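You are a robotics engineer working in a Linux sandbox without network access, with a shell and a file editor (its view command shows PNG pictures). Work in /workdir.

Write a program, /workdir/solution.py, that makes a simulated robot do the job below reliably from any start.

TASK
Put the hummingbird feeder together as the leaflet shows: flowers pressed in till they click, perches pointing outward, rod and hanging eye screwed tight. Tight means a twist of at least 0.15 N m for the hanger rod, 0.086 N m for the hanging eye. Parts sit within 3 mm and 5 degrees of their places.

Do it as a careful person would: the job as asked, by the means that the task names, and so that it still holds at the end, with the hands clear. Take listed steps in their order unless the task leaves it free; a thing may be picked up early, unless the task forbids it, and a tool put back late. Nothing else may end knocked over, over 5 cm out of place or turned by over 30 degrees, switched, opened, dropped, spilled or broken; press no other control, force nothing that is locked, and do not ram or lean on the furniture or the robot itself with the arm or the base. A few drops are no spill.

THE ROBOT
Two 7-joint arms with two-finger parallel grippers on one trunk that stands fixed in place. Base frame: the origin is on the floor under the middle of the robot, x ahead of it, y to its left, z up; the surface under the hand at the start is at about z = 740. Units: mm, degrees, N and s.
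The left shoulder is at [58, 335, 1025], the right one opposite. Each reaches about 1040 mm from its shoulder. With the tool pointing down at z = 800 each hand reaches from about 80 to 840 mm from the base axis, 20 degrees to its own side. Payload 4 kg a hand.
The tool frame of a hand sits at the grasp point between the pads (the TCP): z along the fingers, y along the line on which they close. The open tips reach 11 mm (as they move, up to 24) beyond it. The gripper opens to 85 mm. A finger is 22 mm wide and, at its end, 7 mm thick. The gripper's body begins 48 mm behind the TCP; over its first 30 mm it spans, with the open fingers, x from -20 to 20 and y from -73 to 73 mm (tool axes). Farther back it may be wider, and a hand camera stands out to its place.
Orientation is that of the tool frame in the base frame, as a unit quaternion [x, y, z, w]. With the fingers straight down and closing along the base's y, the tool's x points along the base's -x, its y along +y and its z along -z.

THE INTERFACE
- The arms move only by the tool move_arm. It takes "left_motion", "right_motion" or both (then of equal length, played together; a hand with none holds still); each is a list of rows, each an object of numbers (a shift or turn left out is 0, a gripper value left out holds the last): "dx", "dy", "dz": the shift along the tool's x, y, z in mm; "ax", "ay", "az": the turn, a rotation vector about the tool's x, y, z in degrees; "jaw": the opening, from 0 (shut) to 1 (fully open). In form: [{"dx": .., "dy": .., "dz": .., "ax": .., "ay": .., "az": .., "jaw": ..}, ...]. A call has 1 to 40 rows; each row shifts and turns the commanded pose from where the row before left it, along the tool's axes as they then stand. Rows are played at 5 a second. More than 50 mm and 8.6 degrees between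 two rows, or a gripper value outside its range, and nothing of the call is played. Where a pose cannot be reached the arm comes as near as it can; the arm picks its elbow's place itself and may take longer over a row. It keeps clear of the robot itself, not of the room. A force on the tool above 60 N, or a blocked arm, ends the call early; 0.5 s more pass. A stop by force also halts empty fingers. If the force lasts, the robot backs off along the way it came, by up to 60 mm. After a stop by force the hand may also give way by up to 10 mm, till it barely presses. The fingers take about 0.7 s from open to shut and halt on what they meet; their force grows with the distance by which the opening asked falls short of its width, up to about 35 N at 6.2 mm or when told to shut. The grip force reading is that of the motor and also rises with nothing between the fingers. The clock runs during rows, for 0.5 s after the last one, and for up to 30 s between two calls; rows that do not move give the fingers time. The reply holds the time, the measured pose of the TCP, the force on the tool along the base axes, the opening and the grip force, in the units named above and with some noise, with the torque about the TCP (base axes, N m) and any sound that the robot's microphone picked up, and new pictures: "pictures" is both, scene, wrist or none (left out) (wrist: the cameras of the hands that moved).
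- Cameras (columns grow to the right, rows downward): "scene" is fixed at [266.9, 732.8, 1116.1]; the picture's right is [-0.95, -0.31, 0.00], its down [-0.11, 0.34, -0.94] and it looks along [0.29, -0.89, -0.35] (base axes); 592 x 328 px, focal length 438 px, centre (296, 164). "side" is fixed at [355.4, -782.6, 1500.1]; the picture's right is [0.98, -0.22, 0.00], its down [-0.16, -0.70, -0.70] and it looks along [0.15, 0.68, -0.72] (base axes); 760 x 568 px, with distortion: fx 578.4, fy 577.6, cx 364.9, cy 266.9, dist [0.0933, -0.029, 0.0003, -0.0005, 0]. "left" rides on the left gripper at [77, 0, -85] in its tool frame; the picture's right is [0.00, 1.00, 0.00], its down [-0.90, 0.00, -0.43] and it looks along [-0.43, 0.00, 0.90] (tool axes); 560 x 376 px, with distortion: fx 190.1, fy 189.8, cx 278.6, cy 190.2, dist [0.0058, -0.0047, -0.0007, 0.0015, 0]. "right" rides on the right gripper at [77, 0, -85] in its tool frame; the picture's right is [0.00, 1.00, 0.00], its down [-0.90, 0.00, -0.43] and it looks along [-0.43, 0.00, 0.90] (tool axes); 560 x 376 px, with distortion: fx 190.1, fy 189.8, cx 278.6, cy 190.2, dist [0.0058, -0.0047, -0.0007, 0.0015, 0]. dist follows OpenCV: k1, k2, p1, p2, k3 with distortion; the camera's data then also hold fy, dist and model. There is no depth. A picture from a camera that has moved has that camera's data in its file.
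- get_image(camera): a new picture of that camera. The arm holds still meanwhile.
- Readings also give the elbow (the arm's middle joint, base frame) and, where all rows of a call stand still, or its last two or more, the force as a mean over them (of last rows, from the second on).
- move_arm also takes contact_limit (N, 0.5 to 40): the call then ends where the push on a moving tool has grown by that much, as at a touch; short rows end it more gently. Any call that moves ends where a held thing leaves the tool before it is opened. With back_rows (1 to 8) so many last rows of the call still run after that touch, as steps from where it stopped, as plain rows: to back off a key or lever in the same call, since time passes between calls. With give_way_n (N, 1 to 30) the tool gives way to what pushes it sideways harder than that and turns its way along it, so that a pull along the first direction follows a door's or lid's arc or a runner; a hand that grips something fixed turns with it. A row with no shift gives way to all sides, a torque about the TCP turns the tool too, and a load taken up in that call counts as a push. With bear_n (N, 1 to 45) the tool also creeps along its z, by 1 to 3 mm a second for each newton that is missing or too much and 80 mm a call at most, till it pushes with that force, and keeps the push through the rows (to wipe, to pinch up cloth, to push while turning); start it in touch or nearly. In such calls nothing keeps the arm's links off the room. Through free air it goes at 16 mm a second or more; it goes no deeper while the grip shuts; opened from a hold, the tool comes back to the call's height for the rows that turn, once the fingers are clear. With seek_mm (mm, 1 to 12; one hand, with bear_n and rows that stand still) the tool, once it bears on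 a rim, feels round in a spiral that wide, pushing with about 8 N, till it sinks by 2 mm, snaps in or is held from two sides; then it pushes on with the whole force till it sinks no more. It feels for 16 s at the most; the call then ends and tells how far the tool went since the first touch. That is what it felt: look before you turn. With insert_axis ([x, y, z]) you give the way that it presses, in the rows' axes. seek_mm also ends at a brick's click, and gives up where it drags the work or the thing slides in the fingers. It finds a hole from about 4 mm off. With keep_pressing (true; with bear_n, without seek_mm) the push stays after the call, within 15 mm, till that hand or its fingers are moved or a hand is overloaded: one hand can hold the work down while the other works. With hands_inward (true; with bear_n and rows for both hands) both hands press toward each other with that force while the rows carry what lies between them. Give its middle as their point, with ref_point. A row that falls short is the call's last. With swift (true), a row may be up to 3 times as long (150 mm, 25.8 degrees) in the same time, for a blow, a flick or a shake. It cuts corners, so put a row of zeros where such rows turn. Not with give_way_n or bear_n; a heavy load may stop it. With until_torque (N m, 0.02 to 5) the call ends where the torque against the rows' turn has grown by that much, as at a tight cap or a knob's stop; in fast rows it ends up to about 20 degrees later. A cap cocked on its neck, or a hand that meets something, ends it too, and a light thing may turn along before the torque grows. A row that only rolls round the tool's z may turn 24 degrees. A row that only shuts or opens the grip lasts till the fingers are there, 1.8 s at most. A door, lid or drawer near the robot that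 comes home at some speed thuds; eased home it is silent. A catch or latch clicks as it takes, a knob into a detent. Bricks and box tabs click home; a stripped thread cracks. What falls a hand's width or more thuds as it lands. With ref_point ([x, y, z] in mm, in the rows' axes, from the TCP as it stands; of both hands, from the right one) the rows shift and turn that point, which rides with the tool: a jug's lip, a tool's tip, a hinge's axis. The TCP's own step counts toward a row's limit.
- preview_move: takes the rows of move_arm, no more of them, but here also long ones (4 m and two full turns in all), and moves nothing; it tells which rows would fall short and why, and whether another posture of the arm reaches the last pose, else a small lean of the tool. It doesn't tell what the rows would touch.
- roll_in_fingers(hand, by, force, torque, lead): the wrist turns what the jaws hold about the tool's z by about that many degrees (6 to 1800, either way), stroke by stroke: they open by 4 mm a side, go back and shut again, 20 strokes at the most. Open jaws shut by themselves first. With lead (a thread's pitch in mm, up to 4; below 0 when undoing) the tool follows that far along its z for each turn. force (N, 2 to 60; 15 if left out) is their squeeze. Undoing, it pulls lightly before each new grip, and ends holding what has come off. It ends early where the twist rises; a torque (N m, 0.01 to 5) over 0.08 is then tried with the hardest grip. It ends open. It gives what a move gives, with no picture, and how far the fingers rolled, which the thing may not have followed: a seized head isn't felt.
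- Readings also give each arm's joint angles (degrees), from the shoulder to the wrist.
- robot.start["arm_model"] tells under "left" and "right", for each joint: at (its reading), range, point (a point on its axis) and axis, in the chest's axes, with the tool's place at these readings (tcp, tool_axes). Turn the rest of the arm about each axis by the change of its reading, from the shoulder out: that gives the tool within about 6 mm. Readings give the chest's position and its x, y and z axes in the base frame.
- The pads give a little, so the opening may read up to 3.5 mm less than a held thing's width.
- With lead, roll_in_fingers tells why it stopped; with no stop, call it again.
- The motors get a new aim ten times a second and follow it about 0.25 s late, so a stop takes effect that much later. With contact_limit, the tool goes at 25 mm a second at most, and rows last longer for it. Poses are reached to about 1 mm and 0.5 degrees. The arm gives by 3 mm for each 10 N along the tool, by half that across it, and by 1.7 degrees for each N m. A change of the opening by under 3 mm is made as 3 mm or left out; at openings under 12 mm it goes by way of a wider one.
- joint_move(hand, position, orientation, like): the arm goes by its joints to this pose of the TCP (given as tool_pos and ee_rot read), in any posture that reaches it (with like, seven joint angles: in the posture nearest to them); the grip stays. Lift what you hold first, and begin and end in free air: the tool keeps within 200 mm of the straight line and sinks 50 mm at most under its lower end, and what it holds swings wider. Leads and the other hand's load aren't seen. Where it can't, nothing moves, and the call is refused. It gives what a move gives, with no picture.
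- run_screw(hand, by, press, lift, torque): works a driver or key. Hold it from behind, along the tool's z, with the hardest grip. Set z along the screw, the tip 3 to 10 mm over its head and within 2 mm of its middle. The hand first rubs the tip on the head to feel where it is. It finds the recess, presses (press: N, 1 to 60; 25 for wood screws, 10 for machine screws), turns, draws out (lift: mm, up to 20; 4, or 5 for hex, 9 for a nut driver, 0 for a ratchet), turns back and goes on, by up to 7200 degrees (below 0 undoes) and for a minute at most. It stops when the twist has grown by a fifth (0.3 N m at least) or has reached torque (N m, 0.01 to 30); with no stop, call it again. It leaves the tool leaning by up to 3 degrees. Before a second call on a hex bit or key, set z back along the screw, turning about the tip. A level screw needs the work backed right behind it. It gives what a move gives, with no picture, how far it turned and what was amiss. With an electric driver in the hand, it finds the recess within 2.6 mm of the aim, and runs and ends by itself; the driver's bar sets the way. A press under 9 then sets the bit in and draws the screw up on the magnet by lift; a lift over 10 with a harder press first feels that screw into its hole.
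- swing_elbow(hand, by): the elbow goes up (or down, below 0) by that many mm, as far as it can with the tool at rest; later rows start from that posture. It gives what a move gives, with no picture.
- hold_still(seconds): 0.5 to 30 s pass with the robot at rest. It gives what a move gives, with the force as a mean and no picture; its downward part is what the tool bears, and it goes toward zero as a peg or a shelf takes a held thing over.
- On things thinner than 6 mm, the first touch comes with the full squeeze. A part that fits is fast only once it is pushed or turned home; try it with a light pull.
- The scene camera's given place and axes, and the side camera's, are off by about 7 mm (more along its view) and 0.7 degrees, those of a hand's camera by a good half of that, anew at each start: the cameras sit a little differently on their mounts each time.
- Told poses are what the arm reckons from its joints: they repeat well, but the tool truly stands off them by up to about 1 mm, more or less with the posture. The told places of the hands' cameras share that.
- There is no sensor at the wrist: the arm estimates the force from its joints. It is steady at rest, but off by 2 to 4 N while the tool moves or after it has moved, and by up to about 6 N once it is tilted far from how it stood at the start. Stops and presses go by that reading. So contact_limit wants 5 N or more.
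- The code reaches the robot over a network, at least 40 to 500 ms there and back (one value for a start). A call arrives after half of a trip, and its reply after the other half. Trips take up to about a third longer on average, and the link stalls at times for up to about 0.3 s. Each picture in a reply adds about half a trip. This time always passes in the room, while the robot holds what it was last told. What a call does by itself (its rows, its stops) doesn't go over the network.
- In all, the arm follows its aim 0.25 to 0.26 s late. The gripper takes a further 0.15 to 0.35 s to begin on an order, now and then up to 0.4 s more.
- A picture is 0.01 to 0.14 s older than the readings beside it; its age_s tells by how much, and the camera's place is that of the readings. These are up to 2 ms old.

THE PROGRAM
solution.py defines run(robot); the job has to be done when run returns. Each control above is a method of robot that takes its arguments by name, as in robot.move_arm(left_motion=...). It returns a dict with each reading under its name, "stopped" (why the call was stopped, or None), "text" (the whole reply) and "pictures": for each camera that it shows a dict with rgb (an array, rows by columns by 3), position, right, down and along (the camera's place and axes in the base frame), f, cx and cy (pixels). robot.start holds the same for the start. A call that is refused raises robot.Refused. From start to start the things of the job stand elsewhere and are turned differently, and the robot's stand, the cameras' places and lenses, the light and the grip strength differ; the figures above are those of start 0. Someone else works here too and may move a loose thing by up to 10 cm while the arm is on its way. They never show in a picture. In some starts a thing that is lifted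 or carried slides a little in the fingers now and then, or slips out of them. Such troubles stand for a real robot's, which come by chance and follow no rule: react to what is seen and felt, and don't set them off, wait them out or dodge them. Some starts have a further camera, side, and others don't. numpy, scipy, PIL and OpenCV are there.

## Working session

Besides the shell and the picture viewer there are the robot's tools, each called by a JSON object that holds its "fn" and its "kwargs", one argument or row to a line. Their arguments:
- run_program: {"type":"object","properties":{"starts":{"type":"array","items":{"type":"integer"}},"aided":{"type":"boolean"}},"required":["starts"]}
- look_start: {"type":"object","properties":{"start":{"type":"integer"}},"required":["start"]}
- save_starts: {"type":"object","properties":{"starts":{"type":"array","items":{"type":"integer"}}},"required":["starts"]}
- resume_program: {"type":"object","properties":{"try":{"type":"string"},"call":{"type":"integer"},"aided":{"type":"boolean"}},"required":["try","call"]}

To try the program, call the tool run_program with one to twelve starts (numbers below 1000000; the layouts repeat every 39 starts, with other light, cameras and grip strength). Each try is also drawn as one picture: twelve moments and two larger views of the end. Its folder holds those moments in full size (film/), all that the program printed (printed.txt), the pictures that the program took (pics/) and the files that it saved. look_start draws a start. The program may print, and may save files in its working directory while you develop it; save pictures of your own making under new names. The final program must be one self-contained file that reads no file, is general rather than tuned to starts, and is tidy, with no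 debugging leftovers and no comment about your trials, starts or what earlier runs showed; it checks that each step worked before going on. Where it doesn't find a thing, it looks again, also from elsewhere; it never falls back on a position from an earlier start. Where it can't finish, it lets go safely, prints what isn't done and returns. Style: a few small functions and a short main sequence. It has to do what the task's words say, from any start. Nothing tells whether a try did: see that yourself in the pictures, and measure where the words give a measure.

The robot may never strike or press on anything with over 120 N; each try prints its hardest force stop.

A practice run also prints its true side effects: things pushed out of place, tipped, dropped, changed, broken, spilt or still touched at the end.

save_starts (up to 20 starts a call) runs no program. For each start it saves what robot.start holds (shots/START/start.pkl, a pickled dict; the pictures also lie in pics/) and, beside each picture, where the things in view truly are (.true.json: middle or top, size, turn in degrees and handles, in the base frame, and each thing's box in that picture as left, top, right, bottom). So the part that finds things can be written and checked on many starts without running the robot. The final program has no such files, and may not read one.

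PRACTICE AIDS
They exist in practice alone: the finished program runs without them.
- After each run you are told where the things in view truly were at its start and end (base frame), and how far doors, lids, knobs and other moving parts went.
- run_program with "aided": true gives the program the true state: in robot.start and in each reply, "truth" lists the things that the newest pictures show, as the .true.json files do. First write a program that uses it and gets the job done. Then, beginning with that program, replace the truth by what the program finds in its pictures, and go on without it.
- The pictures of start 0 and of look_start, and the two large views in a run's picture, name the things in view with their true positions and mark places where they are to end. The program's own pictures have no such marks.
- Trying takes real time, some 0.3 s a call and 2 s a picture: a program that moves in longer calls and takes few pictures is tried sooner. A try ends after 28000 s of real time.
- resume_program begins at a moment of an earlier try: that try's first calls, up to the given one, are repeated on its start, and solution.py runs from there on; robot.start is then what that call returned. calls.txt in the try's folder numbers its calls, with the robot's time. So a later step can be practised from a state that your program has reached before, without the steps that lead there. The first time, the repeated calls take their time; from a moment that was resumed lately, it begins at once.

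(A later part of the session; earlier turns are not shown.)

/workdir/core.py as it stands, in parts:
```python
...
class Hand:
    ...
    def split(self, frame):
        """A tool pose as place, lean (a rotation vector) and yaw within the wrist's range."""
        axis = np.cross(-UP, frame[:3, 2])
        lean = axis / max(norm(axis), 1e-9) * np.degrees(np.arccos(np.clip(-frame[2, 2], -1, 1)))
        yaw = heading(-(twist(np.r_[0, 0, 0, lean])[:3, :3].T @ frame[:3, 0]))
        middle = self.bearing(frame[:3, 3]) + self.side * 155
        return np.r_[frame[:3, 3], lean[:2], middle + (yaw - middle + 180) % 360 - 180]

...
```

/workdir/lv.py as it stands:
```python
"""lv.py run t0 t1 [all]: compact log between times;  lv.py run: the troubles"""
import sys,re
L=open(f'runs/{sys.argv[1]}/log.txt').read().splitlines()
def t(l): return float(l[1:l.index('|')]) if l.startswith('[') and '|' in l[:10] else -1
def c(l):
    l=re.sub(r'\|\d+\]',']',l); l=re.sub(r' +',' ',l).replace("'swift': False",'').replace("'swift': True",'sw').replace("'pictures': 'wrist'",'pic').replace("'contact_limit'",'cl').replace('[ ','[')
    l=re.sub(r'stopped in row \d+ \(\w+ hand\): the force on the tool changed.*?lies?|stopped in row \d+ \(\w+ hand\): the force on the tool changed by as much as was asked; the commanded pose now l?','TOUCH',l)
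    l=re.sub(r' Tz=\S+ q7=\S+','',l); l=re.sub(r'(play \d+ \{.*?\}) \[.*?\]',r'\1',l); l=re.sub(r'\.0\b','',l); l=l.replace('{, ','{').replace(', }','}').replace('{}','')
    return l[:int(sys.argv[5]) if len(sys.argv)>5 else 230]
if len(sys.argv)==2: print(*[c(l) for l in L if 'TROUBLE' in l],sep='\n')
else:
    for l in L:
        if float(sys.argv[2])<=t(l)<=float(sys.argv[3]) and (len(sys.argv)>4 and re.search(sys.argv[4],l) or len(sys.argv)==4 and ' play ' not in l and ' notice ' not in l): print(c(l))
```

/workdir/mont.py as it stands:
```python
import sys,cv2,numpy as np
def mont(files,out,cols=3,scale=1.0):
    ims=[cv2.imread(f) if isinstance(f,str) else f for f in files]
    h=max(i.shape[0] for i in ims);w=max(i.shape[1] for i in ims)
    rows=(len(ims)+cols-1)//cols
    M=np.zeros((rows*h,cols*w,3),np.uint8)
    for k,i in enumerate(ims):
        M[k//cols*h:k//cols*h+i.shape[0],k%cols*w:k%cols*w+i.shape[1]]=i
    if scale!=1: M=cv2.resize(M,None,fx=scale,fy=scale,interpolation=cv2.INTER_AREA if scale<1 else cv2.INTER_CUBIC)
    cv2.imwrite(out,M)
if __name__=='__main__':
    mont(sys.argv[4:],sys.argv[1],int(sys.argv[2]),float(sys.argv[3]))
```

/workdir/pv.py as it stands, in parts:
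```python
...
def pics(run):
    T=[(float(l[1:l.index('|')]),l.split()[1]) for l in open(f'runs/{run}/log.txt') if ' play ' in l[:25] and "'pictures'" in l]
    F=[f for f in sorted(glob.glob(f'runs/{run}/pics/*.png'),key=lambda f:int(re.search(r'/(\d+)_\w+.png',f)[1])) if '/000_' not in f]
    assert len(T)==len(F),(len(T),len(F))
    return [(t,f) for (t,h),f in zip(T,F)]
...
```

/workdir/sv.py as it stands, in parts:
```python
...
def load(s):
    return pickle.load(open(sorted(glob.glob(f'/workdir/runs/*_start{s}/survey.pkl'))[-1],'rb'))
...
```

View /workdir/runs/020_start12/film.png

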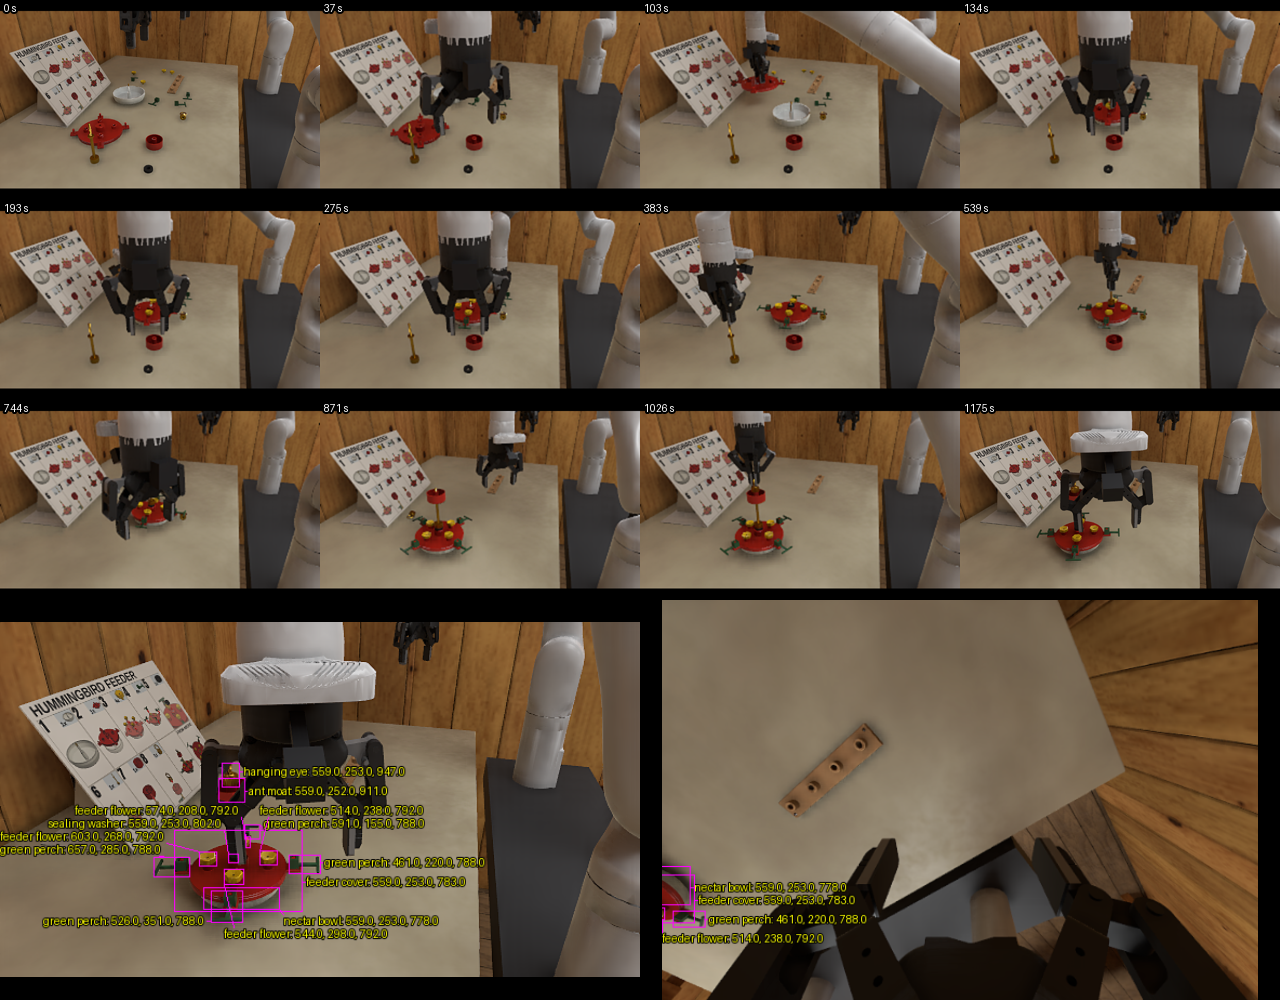

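```bash
cd /workdir && python lv.py 020_start12 0 110 'site|notice|plan' 700 | head -8;  python lv.py 020_start12 100 725 'refit' 140 | awk 'NR%4==1'; python lv.py 020_start12 690 725 . 250; cat pv.py
```

```text
[37.3] r notice [moat[449. 232. 740.] y1 t0 s1.01; cover[650.8 212.7 739.5] y29 t0 s1.01; bowl[658.4 -54.5 740. ] y0 t0 s0.93; perch[445. -60.5 740. ] y-162 t0 s0.85; perch[534.4 -69.2 740. ] y75 t0 s0.87; perch[414.3 -164.8 740. ] y96 t0 s0.84; perch[729.5 -266.6 740. ] y-80 t0 s0.85; washer[432.5 338.9 740. ] y-2 t0 s0.85; rod[593.7 348.2 740. ] y-6 t0 s0.87; eye[393. 53.8 751.7] y8 t90 s0.76; flower[660.5 -236. 740. ] y2 t0 s0.89; flower[759.4 -350.5 740. ] y3 t0 s0.79; flower[552.5 -420.9 740. ] y-2 t0 s0.90; flower[604.3 -431.7 740. ] y1 t0 s0.90] [leaflet[805.7 12.2 740. ] y6 t0 s1.00; rack[495.8 -280.4 740. ] y90 t0 s0.91]
[37.3] r site [658.41 -54.5 740. ] -8.79 [510. 80. 740.] 100.84
[37.3] r plan cost 2.8 right bowl[658.4 -54.5 740. ] y0 t0 s0.93 w7.4 hc0 lean 0 roll 105 -> [510. 80. 740.] t0 ground
[72] r notice [moat[449. 232. 740.] y1 t0 s1.01; cover[650.8 212.7 739.5] y29 t0 s1.01; perch[445. -60.5 740. ] y-162 t0 s0.85; perch[414.3 -164.8 740. ] y96 t0 s0.84; perch[729.5 -266.6 740. ] y-80 t0 s0.85; washer[432.5 338.9 740. ] y-2 t0 s0.85; rod[593.7 348.2 740. ] y-6 t0 s0.87; eye[393. 53.8 751.7] y8 t90 s0.76; flower[660.5 -236. 740. ] y2 t0 s0.89; flower[759.4 -350.5 740. ] y3 t0 s0.79; flower[552.5 -420.9 740. ] y-2 t0 s0.90; flower[604.3 -431.7 740. ] y1 t0 s0.90; bowl[658.8 -54.3 740. ] y-1 t0 s0.90; perch[535.1 -69.1 740. ] y75 t0 s0.88] [leaflet[805.7 12.2 740. ] y6 t0 s1.00; rack[495.8 -280.4 740. ] y90 t0 s0.91]
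[72] r plan cost 0.9 right bowl[658.8 -54.3 740. ] y-1 t0 s0.90 w7.4 hc0 lean 0 roll 96 -> [510. 80. 740.] t0 ground
[85.6] r plan cost 5.3 left cover[650.8 212.7 739.5] y29 t0 s1.01 w32 hc0 lean 0 roll 86 -> [510. 80. 769.] t0 seat
[93.5] l notice [perch[445. -60.5 740. ] y-162 t0 s0.85; perch[414.3 -164.8 740. ] y96 t0 s0.84; perch[729.5 -266.6 740. ] y-80 t0 s0.85; washer[432.5 338.9 740. ] y-2 t0 s0.85; eye[393. 53.8 751.7] y8 t90 s0.76; flower[660.5 -236. 740. ] y2 t0 s0.89; flower[759.4 -350.5 740. ] y3 t0 s0.79; flower[552.5 -420.9 740. ] y-2 t0 s0.90; flower[604.3 -431.7 740. ] y1 t0 s0.90; perch[535.1 -69.1 740. ] y75 t0 s0.88; moat[448.9 232. 740. ] y1 t0 s0.90; cover[650.9 212.5 739.5] y30 t0 s1.01; rod[593.7 348. 740. ] y-9 t0 s0.86] [leaflet[805.7 12.2 740. ] y6 t0 s1.00; rack[495.8 -280.4 740. ] y90 t0 s0.91]
[93.5] l plan cost 3.9 left cover[650.9 212.5 739.5] y30 t0 s1.01 w32 hc0 lean 0 roll 86 -> [510. 80. 769.] t0 seat
[103.2] l refit [1.07 -0.29 0. 0. 0. -0. ] 0.81 [508.93 79.71] -150.00 TRUE cover [666, 7, 850] y10 t0 perch [] 
[222.3] r refit [0.43 -0.08 0. 0. 0. 0.28] 1.00 [511.25 80.95] 9.63 TRUE cover [511, 81, 783] y10 t0 perch [] eye[396, 33, 752]y9
[278.5] r refit [-0.19 -0.28 0. 0. 0. 0.08] 0.99 [512.17 81.07] 9.10 TRUE cover [512, 82, 783] y9 t0 perch [1, 0] 
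[310.5] r refit [-0.03 0.08 0. 0. 0. 0.29] 1.00 [512.64 81.15] 9.53 TRUE cover [512, 82, 783] y9 t0 perch [1, 0, 0] 
[340.9] r refit [-0.56 0. 0. 0. 0. 0.22] 0.98 [511.83 81.12] 9.43 TRUE cover [512, 81, 783] y9 t0 perch [1, 0, 0, 0] 
[438.2] l refit [-0.96 0.78 0. 0. 0. -1.23] 1.00 [508.89 81.87] 8.58 TRUE cover [510, 82, 783] y9 t0 perch [0, -1, 0, 0] rod[510, 82, 875]y4
[525.8] l refit [-1.18 0.36 0. 0. 0. 2.85] 1.00 [508.03 80.23] 7.11 TRUE cover [509, 80, 783] y7 t0 perch [1, 0, 0, 0] rod[509, 80, 873]y-71
[613.6] l refit [-1.42 0.37 0. 0. 0. -2.1 ] 1.00 [508.28 78.48] 6.69 TRUE cover [509, 78, 783] y7 t0 perch [0, 0, 0, 0] rod[510, 79, 871]y-1
[706.4] l refit [-2.46 0.16 0. 0. 0. -1.79] 0.97 [509.28 78.05] 2.05 TRUE cover [510, 78, 783] y2 t0 perch [2, 1, 2, 1] rod[510, 78, 870]y-3
[690.8] l play 1  p=[511.6 78.2 886.6] roll=222 gap=38.1 F=[0.1, 0.6, -0.5] 
[690.8] l plan cost 1.7 left moat[448.9 232. 740. ] y1 t0 s0.90 w53.8 hc0 lean 0 roll 176 -> [512. 78. 896.] t0 seat
[694] l play 11 {sw, pic} p=[384. 181.8 867.1] roll=186 gap=65.9 F=[0.4, 0.6, -0.9] 
[696] l play 4 {sw, pic} p=[408.5 245.8 846.5] roll=176 gap=65.9 F=[0.7, 1.2, -0.8] 
[696] l notice [eye[778.6 695.8 751.7] y142 t90 s0.54; moat[448.9 232.1 740. ] y2 t0 s1.00] [leaflet[805.7 12.2 740. ] y6 t0 s1.00; rack[495.8 -280.4 740. ] y90 t0 s0.91]
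[696] l plan cost 1 left moat[448.9 232.1 740. ] y2 t0 s1.00 w53.8 hc0 lean 0 roll 177 -> [512. 78. 896.] t0 seat
[698.9] l play 5 {sw} p=[449.1 232.2 796.1] roll=177 gap=65.9 F=[0.4, -0.7, 0.5] 
[701.1] l play 3 {cl: 6} p=[449.4 231.7 770.2] roll=177 gap=65.9 F=[0.9, -2, 0.5] 
[703] l play 1  p=[449.5 231.6 770.3] roll=177 gap=53.6 F=[0.9, -1.3, 0.3] 
[706.4] l play 12 {pic} p=[512.5 77.4 982.8] roll=173 gap=53.6 F=[-0.2, 0.2, -0.8] TRUTH [([513, 77, 967], 7, 0)]
[706.4] l refit [-2.46 0.16 0. 0. 0. -1.79] 0.97 [509.28 78.05] 2.05 TRUE cover [510, 78, 783] y2 t0 perch [2, 1, 2, 1] rod[510, 78, 870]y-38 eye[396, 33, 752]y9
[708.1] l play 3  p=[509.7 78. 968.8] roll=172 gap=53.6 F=[0.5, 0.7, -0.6] TRUTH [([510, 78, 953], 6, 0)]
[711.1] l play 4 {cl: 6} p=[510. 78. 926.6] roll=171 gap=53.6 F=[-2.7, 1.3, 3.2] TRUTH [([510, 78, 911], 6, 0)]
[711.1] l inserted moat 2.40 [0. 0. 0.]
[712.9] l play 1  p=[509.8 78.1 926.6] roll=171 gap=65.5 F=[-1.4, 1.4, -1.3] 
[712.9] l plan cost 32 left eye[778.6 695.8 751.7] y142 t90 s0.54 w23.4 hc1.5 lean 25 roll 210 -> [530. 358. 752.] t90 ground
[720.4] l play 16 {sw, pic} p=[790.5 609.6 836.7] roll=217 gap=35.5 F=[1.3, 1.1, -0.4] 
[722.4] l play 4 {sw, pic} p=[743.6 658. 811.8] roll=212 gap=35.5 F=[2.4, -1.9, 1.1] 
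[722.4] l notice [] [leaflet[805.7 12.2 740. ] y6 t0 s1.00; rack[495.8 -280.4 740. ] y90 t0 s0.91]
[722.4] l plan None
"""pv.py run t t t ...: montage of the hand pictures taken at those times"""
import sys,glob,re,cv2,json,numpy as np
from mont import mont
def pics(run):
    T=[(float(l[1:l.index('|')]),l.split()[1]) for l in open(f'runs/{run}/log.txt') if ' play ' in l[:25] and "'pictures'" in l]
    F=[f for f in sorted(glob.glob(f'runs/{run}/pics/*.png'),key=lambda f:int(re.search(r'/(\d+)_\w+.png',f)[1])) if '/000_' not in f]
    assert len(T)==len(F),(len(T),len(F))
    return [(t,f) for (t,h),f in zip(T,F)]
if __name__=='__main__':
    P=pics(sys.argv[1]); fs=[min(P,key=lambda p:abs(p[0]-float(t)))[1] for t in sys.argv[2:]]; print(fs)
    mont(fs,'v/m.png',2 if len(fs)<5 else 3,1.25 if len(fs)<5 else 1)
```

```bash
cd /workdir && python pv.py 020_start12 103.2 222.3 696 706.4; python lv.py 020_start12 100 700 'notice' 900 | grep -o '^\[[0-9.]*\]\|eye\[[^]]*\] y[-0-9]* t[0-9]* s[0-9.]*' | tr '\n' ' '
```

```text
['runs/020_start12/pics/040_left.png', 'runs/020_start12/pics/103_right.png', 'runs/020_start12/pics/298_left.png', 'runs/020_start12/pics/302_left.png']
[120.6] eye[393. 53.8 751.7] y8 t90 s0.76 [152.2] eye[393. 53.8 751.7] y8 t90 s0.76 [181.7] eye[393. 53.8 751.7] y8 t90 s0.76 [210] eye[393. 53.8 751.7] y8 t90 s0.76 [240.7] eye[394.1 53.5 751.7] y7 t90 s0.69 [268] eye[393.9 53.9 751.7] y8 t90 s0.76 [293.2] eye[394.3 54.7 751.7] y8 t90 s0.76 [320.3] eye[394.3 54.7 751.7] y8 t90 s0.76 [349] eye[394.3 54.7 751.7] y8 t90 s0.76 eye[778.6 695.8 751.7] y142 t90 s0.54 [380.7] eye[394.3 54.7 751.7] y8 t90 s0.76 eye[778.6 695.8 751.7] y142 t90 s0.54 [696] eye[778.6 695.8 751.7] y142 t90 s0.54 
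```

View /workdir/v/m.png

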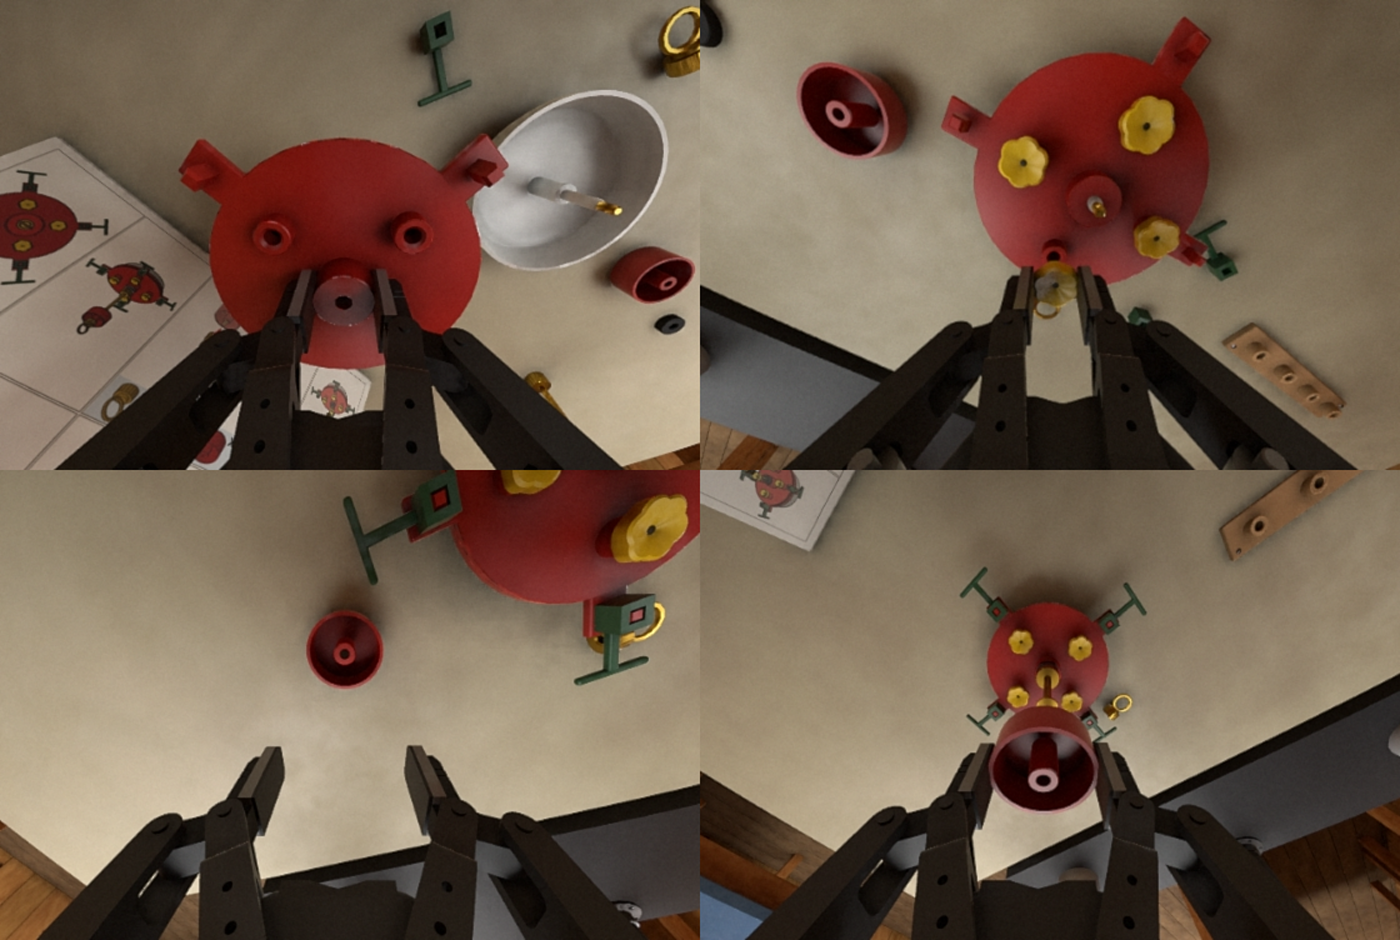

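```bash
cd /workdir && python - <<'E'
import json,glob,numpy as np,pickle
rows={}
for d in sorted(glob.glob('shots/*'),key=lambda d:int(d.split('/')[1])):
    T={}
    for f in glob.glob(d+'/pics/*.true.json'):
        j=json.load(open(f)); j=j if isinstance(j,list) else j.get('things',j)
        for t in j: T[(t['name'],tuple(t.get('centre',t.get('top',[0,0,0]))))]=t
    P=np.array([k[1] for k in T if 'leaflet' not in k[0] and 'sheet' not in k[0]]); 
    lf=[k[1] for k in T if 'leaflet' in k[0]]
    print(d[6:],len(P),P.min(0)[:2],P.max(0)[:2],lf[:1],end=' | ')
print(); print({k[0] for k in T})
E
grep -ho '[a-z]*\[ *[-0-9.]* *[-0-9.]* *[-0-9.]* *\] y[-0-9]* t[0-9]* s0.[0-6][0-9]' runs/0{17,20}_*/log.txt | sort | uniq | awk '{print}' | sed 's/  */ /g' | tr '\n' ';' | cut -c1-6000
```

```text
0 14 [ 310. -490.] [717. 270.] [] | 1 14 [ 386. -551.] [748. 379.] [] | 2 14 [ 355. -480.] [720. 515.] [(886.0, -48.0, 873.0)] | 3 14 [ 338. -626.] [779. 301.] [] | 4 14 [ 453. -580.] [771. 254.] [] | 5 14 [ 427. -574.] [743. 293.] [] | 6 14 [ 376. -469.] [747. 334.] [(907.0, -27.0, 873.0)] | 7 14 [ 352. -397.] [713. 419.] [] | 8 14 [ 425. -428.] [879. 356.] [] | 9 14 [ 354. -443.] [741. 380.] [] | 10 14 [ 451. -447.] [826. 439.] [] | 11 14 [ 308. -443.] [781. 373.] [] | 12 14 [ 396. -432.] [758. 348.] [] | 13 14 [ 381. -513.] [787. 355.] [] | 14 14 [ 405. -482.] [778. 300.] [] | 15 14 [ 454. -640.] [826. 229.] [] | 16 14 [ 278. -408.] [817. 418.] [(888.0, 9.0, 873.0)] | 17 14 [ 270. -393.] [839. 257.] [] | 18 14 [ 456. -532.] [743. 352.] [] | 19 14 [ 396. -524.] [845. 350.] [] | 20 14 [ 333. -528.] [801. 394.] [(883.0, 32.0, 873.0)] | 21 14 [ 428. -521.] [809. 301.] [] | 22 14 [ 373. -428.] [865. 403.] [] | 23 14 [ 344. -397.] [788. 460.] [] | 24 14 [ 356. -620.] [716. 248.] [] | 25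 14 [ 443. -518.] [791. 331.] [] | 26 14 [ 344. -517.] [846. 413.] [(839.0, -174.0, 873.0)] | 27 14 [ 294. -439.] [715. 481.] [] | 28 14 [ 355. -608.] [737. 257.] [] | 29 14 [ 426. -576.] [787. 280.] [] | 30 14 [ 370. -434.] [690. 445.] [(887.0, 101.0, 873.0)] | 31 14 [ 442. -525.] [880. 257.] [] | 32 14 [ 330. -569.] [819. 273.] [] | 33 14 [ 347. -485.] [766. 388.] [] | 34 14 [ 403. -416.] [841. 232.] [] | 35 14 [ 376. -442.] [774. 452.] [(837.0, -25.0, 873.0)] | 36 14 [ 441. -528.] [834. 223.] [] | 37 14 [ 474. -532.] [885. 283.] [] | 38 14 [ 360. -470.] [728. 272.] [(905.0, -99.0, 873.0)] | 
{'feeder cover', 'sealing washer', 'feeder flower', 'hanger rod', 'ant moat', 'feeder leaflet', 'green perch', 'hanging eye', 'nectar bowl'}
bowl[460. -70. 740.] y20 t0 s0.00;cover[ 334.2 -190.2 769. ] y-11 t0 s0.65;cover[1221.1 -26.9 768.5] y68 t0 s0.60;cover[358.4 186.9 769. ] y18 t0 s0.00;cover[366.6 113.1 768.5] y51 t0 s0.65;cover[410.9 -18.4 769. ] y-100 t0 s0.00;cover[424.1 78.9 768.5] y57 t0 s0.65;cover[432.4 1. 768.5] y32 t0 s0.64;cover[432.4 1. 769. ] y32 t0 s0.00;cover[435.2 -8.7 769. ] y-31 t0 s0.67;cover[435.3 -9. 769. ] y-31 t0 s0.69;cover[435.4 -8.9 769. ] y-31 t0 s0.65;cover[435.4 -8.9 769. ] y-31 t0 s0.66;cover[435.5 -8.8 769. ] y-31 t0 s0.65;cover[435.5 -8.9 768.5] y59 t0 s0.53;cover[435.5 -8.9 769. ] y-31 t0 s0.00;cover[435.5 -9.2 768.5] y59 t0 s0.53;cover[435.5 -9.2 769. ] y-31 t0 s0.00;cover[435.7 -8.4 768.5] y59 t0 s0.64;cover[435.8 -9. 768.5] y59 t0 s0.54;cover[435.8 -9. 769. ] y-31 t0 s0.00;cover[458.2 -70. 769. ] y59 t0 s0.69;cover[467.3 -52.1 769. ] y4 t0 s0.65;cover[467.9 -52.2 769. ] y4 t0 s0.67;cover[468.1 -52. 768.5] y4 t0 s0.62;cover[468.1 -52. 769. ] y4 t0 s0.00;cover[468.3 -52. 768.5] y4 t0 s0.63;cover[468.3 -52. 769. ] y4 t0 s0.00;cover[468.4 -51.5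 768.5] y4 t0 s0.67;cover[468.4 -52.1 769. ] y4 t0 s0.69;cover[468.5 -52. 769. ] y4 t0 s0.69;cover[468.5 -52.2 768.5] y4 t0 s0.62;cover[557.6 251.3 768.5] y63 t0 s0.64;cover[557.6 251.3 769. ] y-27 t0 s0.00;eye[ 233.7 -734.2 751.7] y82 t90 s0.55;eye[ 240.4 -623.6 755. ] y-14 t108 s0.49;eye[ 299.4 -112.5 751.7] y61 t90 s0.63;eye[ 300. -113.4 751.7] y61 t90 s0.67;eye[ 314.6 -698.8 751.7] y-149 t90 s0.46;eye[ 423.1 -200.6 751.7] y177 t90 s0.52;eye[ 580.2 -309.3 751.7] y-101 t90 s0.67;eye[ 613.6 -848.5 751.7] y-122 t90 s0.47;eye[ 619.5 -851.6 751.7] y-129 t90 s0.45;eye[ 621.4 -702.3 751.7] y116 t90 s0.45;eye[ 627. -280.1 751.7] y-81 t90 s0.64;eye[ 641.6 -257.7 751.7] y-64 t90 s0.63;eye[ 644.4 -360.2 751.7] y148 t90 s0.62;eye[ 747.7 -302.2 751.7] y-100 t90 s0.69;eye[ 827. -855.2 751.7] y173 t90 s0.58;eye[ 885.5 -639.5 751.7] y-117 t90 s0.50;eye[ 885.7 -639. 751.7] y-117 t90 s0.51;eye[1053.9 382.2 751.7] y-71 t90 s0.45;eye[317.7 102. 751.7] y1 t90 s0.65;eye[394.1 53.5 751.7] y7 t90 s0.69;eye[394.5 53.9 751.7] y5 t90 s0.52;eye[454.5 239.1 751.7] y121 t90 s0.55;eye[511.6 209.9 740. ] y88 t0 s0.68;eye[778.6 695.8 751.7] y142 t90 s0.54;flower[ 237.3 -758.5 740. ] y-0 t0 s0.49;flower[475.7 80.8 752.7] y20 t90 s0.60;flower[576.2 296.4 773.7] y-0 t0 s0.68;flower[601. 229.3 779.4] y4 t10 s0.67;flower[660.8 115.3 740. ] y6 t0 s0.66;moat[520.3 85.4 740. ] y1 t0 s0.54;perch[ 323.4 -323. 740. ] y-179 t0 s0.66;perch[ 504.7 -117.2 740. ] y49 t0 s0.66;perch[ 504.9 -117. 740. ] y49 t0 s0.53;perch[ 661.6 -548.4 740. ] y-33 t0 s0.61;perch[489.7 164.3 740. ] y-115 t0 s0.66;perch[505.8 165.1 779.4] y94 t2 s0.63;perch[542.2 -16.7 774. ] y-70 t3 s0.57;perch[595.7 81.2 779.6] y4 t1 s0.60;perch[595.9 332.4 772.4] y64 t2 s0.54;perch[636.2 210.8 791.3] y-27 t166 s0.58;rod[428. 254.5 753.4] y-163 t93 s0.66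;rod[546.8 242.6 753.4] y174 t93 s0.69;rod[699.6 334.4 740. ] y-2 t0 s0.58;rod[772.1 255. 740. ] y-2 t0 s0.66;washer[ 183.6 -310.4 752.9] y105 t90 s0.61;washer[ 194. -700.1 752.9] y30 t90 s0.47;washer[ 207. -688.8 752.9] y31 t90 s0.46;washer[ 300.8 -593.8 752.9] y42 t90 s0.49;washer[ 337. -586.8 752.9] y26 t90 s0.55;washer[ 342.6 -582.1 752.9] y26 t90 s0.47;washer[ 391.7 -521. 752.9] y46 t90 s0.51;washer[ 411.4 -569.9 752.9] y47 t90 s0.48;washer[ 431.9 -189.4 752.9] y-9 t90 s0.47;washer[ 434.5 -522.6 752.9] y46 t90 s0.56;washer[ 504.8 -489.6 752.9] y50 t90 s0.52;washer[ 514.8 -794.1 752.9] y55 t90 s0.53;washer[ 572.1 -787.2 752.9] y128 t90 s0.51;washer[ 615.7 -781.7 752.9] y66 t90 s0.52;washer[ 630.6 -274.5 752.9] y83 t90 s0.50;washer[ 651.8 -211.2 752.9] y96 t90 s0.57;washer[ 725.6 -662.6 752.9] y147 t90 s0.46;washer[ 758.1 -555.3 752.9] y109 t90 s0.62;washer[ 811.7 -535.2 752.9] y136 t90 s0.49;washer[ 825.5 -668.6 752.9] y145 t90 s0.52;washer[ 836. -673.9 752.9] y135 t90 s0.47;washer[ 854.7 -408. 752.9] y0 t90 s0.59;washer[ 890.7 -515.9 752.9] y135 t90 s0.50;washer[1024.3 -362.7 752.9] y164 t90 s0.49;washer[1027. 193.6 740. ] y2 t0 s0.50;washer[303.8 -99. 752.9] y139 t90 s0.48;washer[308.1 -99.9 752.9] y136 t90 s0.45;washer[348.6 337.6 752.9] y153 t90 s0.54;washer[385.2 96.6 740. ] y-0 t0 s0.57;washer[561.2 79.3 740. ] y0 t0 s0.61;washer[675.3 430.8 752.9] y66 t90 s0.55;washer[689.2 628.3 752.9] y37 t90 s0.47;washer[700.8 544.6 752.9] y66 t90 s0.51;
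```

```bash
cd /workdir && python mont.py v/m.png 3 0.62 $(ls shots/{0,2,3,15,23,27,28}/pics/*side.png 2>/dev/null | head -3) shots/{15,23,27}/pics/*scene.png; ls shots/15/pics
```

```text
000_left.json
000_left.png
000_left.true.json
000_right.json
000_right.png
000_right.true.json
000_scene.json
000_scene.png
000_scene.true.json
000_side.json
000_side.png
000_side.true.json
```

View /workdir/v/m.png

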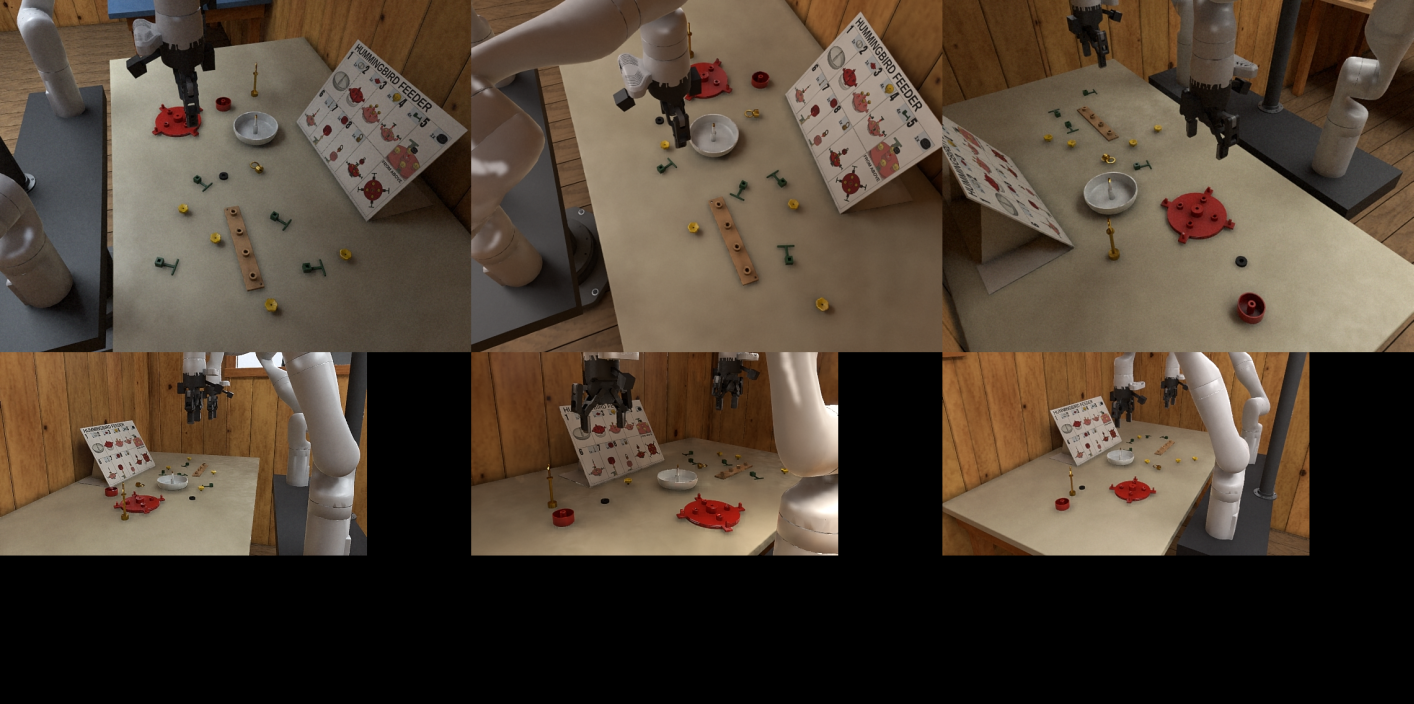

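```bash
cd /workdir && grep -n ' 409.1 s' runs/020_start10/calls.txt; for s in 4 11 12 13 14 15 17; do echo "start $s: $(python lv.py 020_start$s 0 2000 ' rod -?[0-9]' | awk '{printf "%s ",$4}')"; echo "   yaw: $(python lv.py 020_start$s 0 2000 'refit.*rod\[' 400 | sed -E 's/.*TRUE cover \[([0-9]+), (-?[0-9]+).*\] y([0-9]+) t.*rod\[[^]]*\]y(-?[0-9]+).*/\1,\2:\3:\4/' | tr '\n' ' ' | cut -c1-520)"; done; grep -m3 'bear_n.: 14' runs/020_start4/log.txt | cut -c1-330
```

```text
180:180 409.1 s move_arm
start 4: rod 5.50 5.20 4.80 4.70 4.30 3.80 3.50 3.30 2.80 2.50 2.00 1.50 1.40 0.60 0.70 0.70 
   yaw: 461,-67:61:93 461,-66:61:-137 462,-67:61:109 462,-67:61:-21 462,-67:60:-124 462,-68:60:98 463,-67:59:-48 464,-68:60:-163 464,-68:60:83 464,-68:60:-86 464,-68:60:125 465,-69:60:-40 465,-69:60:122 465,-69:60:-38 465,-68:59:95 467,-68:7:12 470,-70:83:-4 471,-71:60:-28 473,-70:49:-43 473,-70:49:-43 472,-70:48:-44 473,-69:48:-44 473,-69:48:-44 473,-69:48:-44 473,-69:48:-44 474,-68:47:-45 475,-68:34:121 475,-67:85:-8 475,-67:85:-8 475,-67:85:-8 475,-67:85:-8 475,-67:85:-8 475,-67:85:-8 475,-67:84:-9 475,-67:84:-9 475,-67
start 11: rod rod 4.90 4.90 4.60 4.10 4.10 3.80 3.70 3.00 3.30 2.70 2.60 2.40 2.00 1.50 1.30 1.00 0.80 0.70 0.00 0.10 0.10 
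   yaw: 339,-177:82:104 339,-178:82:-125 339,-178:81:167 339,-179:81:96 339,-179:81:9 338,-180:81:-40 338,-180:81:-154 338,-182:81:127 338,-183:81:-48 337,-183:81:-64 337,-184:81:-163 337,-185:81:137 336,-185:81:36 336,-186:81:-106 337,-187:80:99 337,-187:80:-52 337,-188:80:-117 336,-188:80:174 336,-189:79:144 336,-190:79:-83 336,-193:74:73 335,-194:45:41 334,-196:63:-32 335,-196:59:-41 335,-196:59:-41 335,-197:57:-43 335,-197:57:-43 335,-197:57:-43 335,-197:57:-43 334,-197:57:-43 334,-198:57:-43 333,-198:54:133 332,-199:1
start 12: rod 4.80 4.70 3.70 3.30 2.50 2.00 1.60 1.10 0.70 0.10 -0.10 0.00 
   yaw: 510,83:9:91 510,82:9:-122 510,82:9:44 510,81:8:176 510,81:8:-20 509,80:7:113 509,80:7:-71 509,80:7:143 509,79:7:-82 510,79:7:64 509,78:7:-163 510,77:16:-14 509,77:11:-22 510,78:4:-31 510,78:2:-38 559,251:64:-66 559,252:64:-66 558,252:64:-66 559,252:64:-66 559,252:64:-66 558,253:64:-66 559,253:64:-66 559,253:56:105 559,253:18:-24 559,253:18:-24 559,253:18:-24 559,253:18:-24 559,253:18:-24 559,253:18:-23 559,253:18:-23 559,253:18:-23 559,253:18:-23 
start 13: rod 4.90 4.10 3.60 2.80 2.20 1.60 1.20 0.70 0.10 0.20 0.20 
   yaw: 342,180:50:-9 343,180:49:124 343,180:49:-104 343,181:49:28 343,182:49:160 344,182:49:-67 346,182:48:66 347,182:48:-160 349,182:45:-28 350,182:44:105 351,183:42:-39 353,183:36:-47 355,185:22:-63 358,186:18:-72 358,186:18:-72 358,186:18:-72 358,186:18:-72 357,186:18:-72 357,185:17:-73 357,185:17:-73 356,185:17:-73 357,187:1:90 357,186:51:-40 357,186:51:-40 357,186:51:-40 357,186:51:-40 357,187:51:-41 357,187:51:-40 357,186:51:-40 357,186:51:-40 357,186:51:-40 
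start 14: rod 4.70 4.10 3.60 2.90 2.20 1.80 1.10 0.40 -0.10 -0.20 -0.10 
   yaw: 410,-16:80:27 410,-16:80:160 409,-16:79:-65 409,-16:79:86 409,-16:79:-138 409,-16:79:0 409,-16:78:134 409,-16:78:-89 410,-16:78:48 409,-16:78:-174 411,-16:50:-30 414,-18:10:110 416,-18:5:14 416,-18:0:2 416,-18:0:2 416,-18:0:1 416,-17:89:1 415,-17:89:1 415,-17:89:1 415,-16:89:0 415,-16:89:0 414,-17:83:175 415,-16:43:44 415,-16:43:44 415,-16:43:44 415,-16:43:44 414,-16:44:45 414,-15:44:45 414,-15:44:45 414,-15:44:45 414,-15:44:45 
start 15: rod 4.60 3.90 3.10 2.70 2.10 1.60 0.90 0.50 -0.10 0.00 -0.20 
   yaw: 612,125:30:-127 443,142:31:75 443,143:30:-149 445,142:30:-17 447,142:30:116 449,143:29:-111 451,143:28:22 453,143:26:155 455,143:26:-73 457,143:25:59 459,143:24:-164 463,145:1:21 467,145:83:13 472,146:44:-29 478,147:36:-43 478,147:36:-43 480,147:36:-43 480,147:35:-43 481,148:34:-44 482,148:34:-45 482,150:32:-46 483,151:31:-47 486,151:31:132 488,153:80:1 488,153:80:1 488,153:80:1 488,153:80:1 488,153:81:1 488,153:81:1 488,153:80:1 488,153:81:1 488,153:81:1 
start 17: rod 4.90 4.50 3.60 3.10 2.30 1.90 1.10 0.50 0.00 -0.10 -0.10 
   yaw: 356,111:6:-6 359,109:1:133 361,109:0:-95 363,109:89:37 366,109:86:170 368,109:85:-58 370,108:85:74 371,108:84:-154 374,107:84:-22 375,106:84:110 379,105:12:-112 381,102:59:24 383,98:19:163 386,99:13:148 386,99:13:148 387,100:13:148 387,100:13:148 387,100:13:148 387,100:12:147 387,101:12:147 386,101:12:147 386,104:8:-38 386,105:58:-168 386,105:58:-168 386,105:58:-168 386,105:58:-168 386,105:58:-168 386,105:58:-168 386,105:58:-168 386,104:58:-168 386,104:58:-168 
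[373.7|794] l play 40 {'bear_n': 14} [ 1.1  -1.11  0.49  0.67 -0.26 -0.33] p=[460.1 -67.6 892. ] roll=66 gap=17.2 F=[-1.5, 2.2, 13.1] Tz=0.17 q7=111.2   TRUE cover [461.0, -67.0, 783.0] y61.0 t0 perch [0.0, 0.0, 1.0, 0.0] rod[461.0, -67.0, 875.0]y-5.0
[393.9|832] l play 40 {'bear_n': 14} [-0.88 -0.63  0.52  0.78 -0.09 -0.17] p=[461.8 -67.6 891.7] roll=66 gap=17.6 F=[0.4, 1.9, 14.8] Tz=-0.01 q7=112.8   TRUE cover [462.0, -67.0, 783.0] y61.0 t0 perch [0.0, 0.0, 1.0, 0.0] rod[462.0, -67.0, 875.0]y-118.0
[414.0|868] l play 40 {'bear_n': 14} [ 0.37 -1.12  0.62  0.55 -0.32  0.17] p=[460.8 -68.3 891.3] roll=66 gap=17.6 F=[0.1, 1.4, 13.1] Tz=0.01 q7=114.6   TRUE cover [461.0, -67.0, 783.0] y60.0 t0 perch [0.0, 0.0, 0.0, 0.0] rod[461.0, -68.0, 874.0]y111.0
```

```bash
cd /workdir && for s in 4 11 12 13 14 15 17; do echo "start $s: $(grep -B1 'bear_n.: 14' runs/020_start$s/log.txt | grep -o 'gap=[0-9.]*' | cut -c5- | paste - - | awk '{printf "%s>%s ",$1,$2}')"; echo "   Tz $(grep 'bear_n.: 14' runs/020_start$s/log.txt | grep -o 'Tz=[-0-9.]*' | cut -c4- | tr '\n' ' ')";  done; python lv.py 020_start11 430 500 . 200
```

```text
start 4: 17.2>17.2 17.2>17.6 17.2>17.6 17.2>17.2 17.2>17.6 17.2>17.6 17.2>17.6 17.2>17.6 17.2>17.6 16.8>17.2 17.2>17.6 17.2>17.6 17.2>17.2 17.2>17.2 16.8>17.2 17.2>17.2 
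   Tz 0.17 -0.01 0.01 -0.01 0.01 0.01 -0.06 0.18 -0.01 0.19 0.11 0.03 0.15 0.33 0.21 0.42 
start 11: 17.2>17.7 17.2>17.7 17.2>17.7 17.2>17.7 17.2>17.7 17.2>17.7 17.2>17.2 16.9>17.2 17.2>17.7 16.9>17.2 17.2>17.7 17.2>17.2 17.2>17.7 17.2>17.2 17.2>17.2 16.9>17.2 17.2>17.7 17.2>17.7 17.2>17.2 17.2>17.2 16.9>17.2 
   Tz -0.06 -0.07 0.08 -0.16 -0.11 -0.2 0.05 0.07 -0.07 -0.06 -0.02 -0.18 -0.11 0.04 0.03 0.11 -0.22 0.09 0.04 0.1 0.1 
start 12: 17.0>17.0 17.0>17.8 17.0>17.8 17.0>17.8 17.0>17.0 17.0>17.8 17.0>17.0 17.0>17.0 17.0>17.8 17.0>17.0 17.0>16.6 17.0>17.0 
   Tz 0.05 -0.02 0.03 0.04 -0.02 0.02 0.05 0.16 -0.01 0.36 0.08 0.26 
start 13: 17.2>17.2 17.2>17.2 16.8>17.2 17.2>17.2 17.2>17.2 17.2>17.2 17.2>17.2 17.2>17.2 17.2>16.8 17.2>17.2 17.2>16.8 
   Tz -0.14 -0.17 -0.11 -0.04 -0.25 -0.18 0.04 -0.02 0.28 -0.18 0.24 
start 14: 17.2>17.6 17.2>17.6 17.2>18.0 17.2>17.6 17.2>17.6 17.2>17.6 17.2>17.6 17.2>17.6 17.2>17.2 17.2>17.2 17.2>17.2 
   Tz 0.2 0.1 0.03 0.12 0.04 0.14 0.11 0.13 0.32 0.43 0.29 
start 15: 16.7>17.3 17.3>17.3 17.3>17.3 17.3>17.3 17.3>17.3 17.3>17.3 17.3>17.6 17.3>17.3 17.3>17.3 17.3>17.3 17.3>17.3 
   Tz 0.11 -0.02 -0.06 -0.14 -0.03 0.02 0.07 -0.08 0.12 0.15 0.17 
start 17: 16.8>17.2 17.2>17.6 17.2>17.6 17.2>17.6 17.2>17.6 17.6>17.6 17.2>17.6 17.2>17.2 17.2>17.2 17.2>17.2 17.2>17.2 
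   Tz 0.09 0.05 0.0 0.06 0.08 0.04 0.04 0.08 0.26 0.36 0.41 
[436.6] l play 39 {pic} p=[336.2 -176.6 950.3] roll=293 gap=5.7 F=[0.5, 1.1, -1.4] TRUTH [([336, -177, 897], 104, 0)]
[436.6] l refit [0.46 -0.11 0. 0. 0. -0.1 ] 1.00 [337.63 -177.24] -8.16 TRUE cover [339, -177, 783] y82 t0 perch [0, 0, 0, 0] rod[336, -177, 897]y104
[438.4] l play 3  p=[337.3 -177.9 935.7] roll=293 gap=5.7 F=[1.3, 1.5, -1] TRUTH [([337, -178, 883], 105, 0)]
[439.9] l play 3 {cl: 6} p=[337.1 -178.2 933.9] roll=294 gap=5.7 F=[1, 1.2, 0.2] TOUCHi TRUTH [([337, -178, 881], 104, 0)]
[439.9] l inserted rod 12.60 [0. 0. 0.]
[441.8] l play 5  p=[339.5 -176.7 936.9] roll=293 gap=5.7 F=[-0.1, 0.6, -1.1] TRUTH [([340, -178, 884], 104, 0)]
[443.4] l play 3 {cl: 6} p=[339.8 -176.8 929.4] roll=293 gap=5.7 F=[1, 0.3, 1.3] TOUCHi TRUTH [([340, -177, 876], 104, 0)]
[443.4] l inserted rod 8.10 [2.2 0. 0. ]
[452.3] l play 40 {'bear_n': 8} p=[339.1 -177.5 928.9] roll=65 gap=5.7 F=[-1, 1.7, 7] TRUE cover [339, -178, 783] y82 t0 perch [0, 0, -1, 0] rod[340, -178, 876]y-125
[453.5] l play 2  p=[339.2 -177.4 928.9] roll=65 gap=5.7 F=[-0.9, 0.4, 2.6] 
[455.4] l play 1  p=[339.1 -177.4 928.8] roll=65 gap=38 F=[0.4, 0.3, -0.5] 
[460.5] l play 19 {sw, pic} p=[339.8 -177.3 910.1] roll=294 gap=38 F=[0.6, 0.2, -0.6] 
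[460.5] l refit [-1.05 -0.09 0. 0. 0. -2.14] 0.99 [338.08 -177.45] -8.30 TRUE cover [339, -178, 783] y82 t0 perch [0, 0, -1, 0] rod[340, -178, 876]y-125
[462.3] l play 3 {sw} p=[338.3 -177.3 911.7] roll=294 gap=38 F=[-0.2, 0.2, -1.3] 
[464.5] l play 3 {cl: 6} p=[338.4 -176.7 892.1] roll=294 gap=38 F=[-0.6, 1.5, 1.4] TOUCHi
[466.2] l play 1  p=[338.7 -176.9 892.4] roll=294 gap=17.2 F=[0.2, 0.3, 0.8] 
[475.1] l play 40 {'bear_n': 14} p=[339.3 -178.1 891.4] roll=66 gap=17.7 F=[1.9, 0.4, 14.4] TRUE cover [339, -178, 784] y81 t0 perch [0, 1, 0, 0] rod[339, -178, 875]y8
[476.3] l play 2  p=[339.3 -178.2 891.5] roll=66 gap=17.7 F=[0.9, -0.9, 8.3] 
[478.4] l play 1  p=[339.2 -178.1 891.5] roll=66 gap=38.5 F=[-1.2, -0.5, 0.3] 
[478.4] l rod 4.90
[483.8] l play 19 {sw, pic} p=[338.2 -176.5 891.9] roll=294 gap=38.5 F=[-0.3, 0, -0.7] 
[483.8] l refit [-1.59 -0.34 0. 0. 0. 1.66] 1.00 [337.68 -178.18] -8.64 TRUE cover [339, -178, 783] y81 t0 perch [0, 1, 0, 1] rod[339, -178, 876]y167
[485.6] l play 3 {sw} p=[337.6 -178.7 897. ] roll=294 gap=38.5 F=[-0.6, 1.2, -1.2] 
[487] l play 3 {cl: 6} p=[337.3 -178.7 892. ] roll=294 gap=38.5 F=[-0.4, 0.9, 1.5] TOUCHi
[488.7] l play 1  p=[337.7 -178.9 892.1] roll=294 gap=17.2 F=[1, 0.2, 1.5] 
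[497.6] l play 40 {'bear_n': 14} p=[340.9 -179.6 891.4] roll=66 gap=17.7 F=[3.1, 2.7, 14.9] TRUE cover [340, -180, 783] y80 t0 perch [0, 0, 0, 0] rod[340, -179, 875]y-60
[498.9] l play 2  p=[340.5 -179.6 891.6] roll=66 gap=17.2 F=[3.4, 1.1, 8] 
```

```bash
cd /workdir && python - <<'E'
from pv import *
P=pics('020_start11'); print([(t,f[-12:]) for t,f in P if 420<t<520])
E
ls runs/020_start11/film; ls runs/020_start11/pics | wc -l
```

```text
[(420.4, '190_left.png'), (436.6, '194_left.png'), (460.5, '203_left.png'), (483.8, '211_left.png'), (505.9, '219_left.png')]
00_0s.png
01_38s.png
02_105s.png
03_151s.png
04_213s.png
05_295s.png
06_413s.png
07_587s.png
08_810s.png
09_951s.png
10_1113s.png
11_1239s.png
218
```

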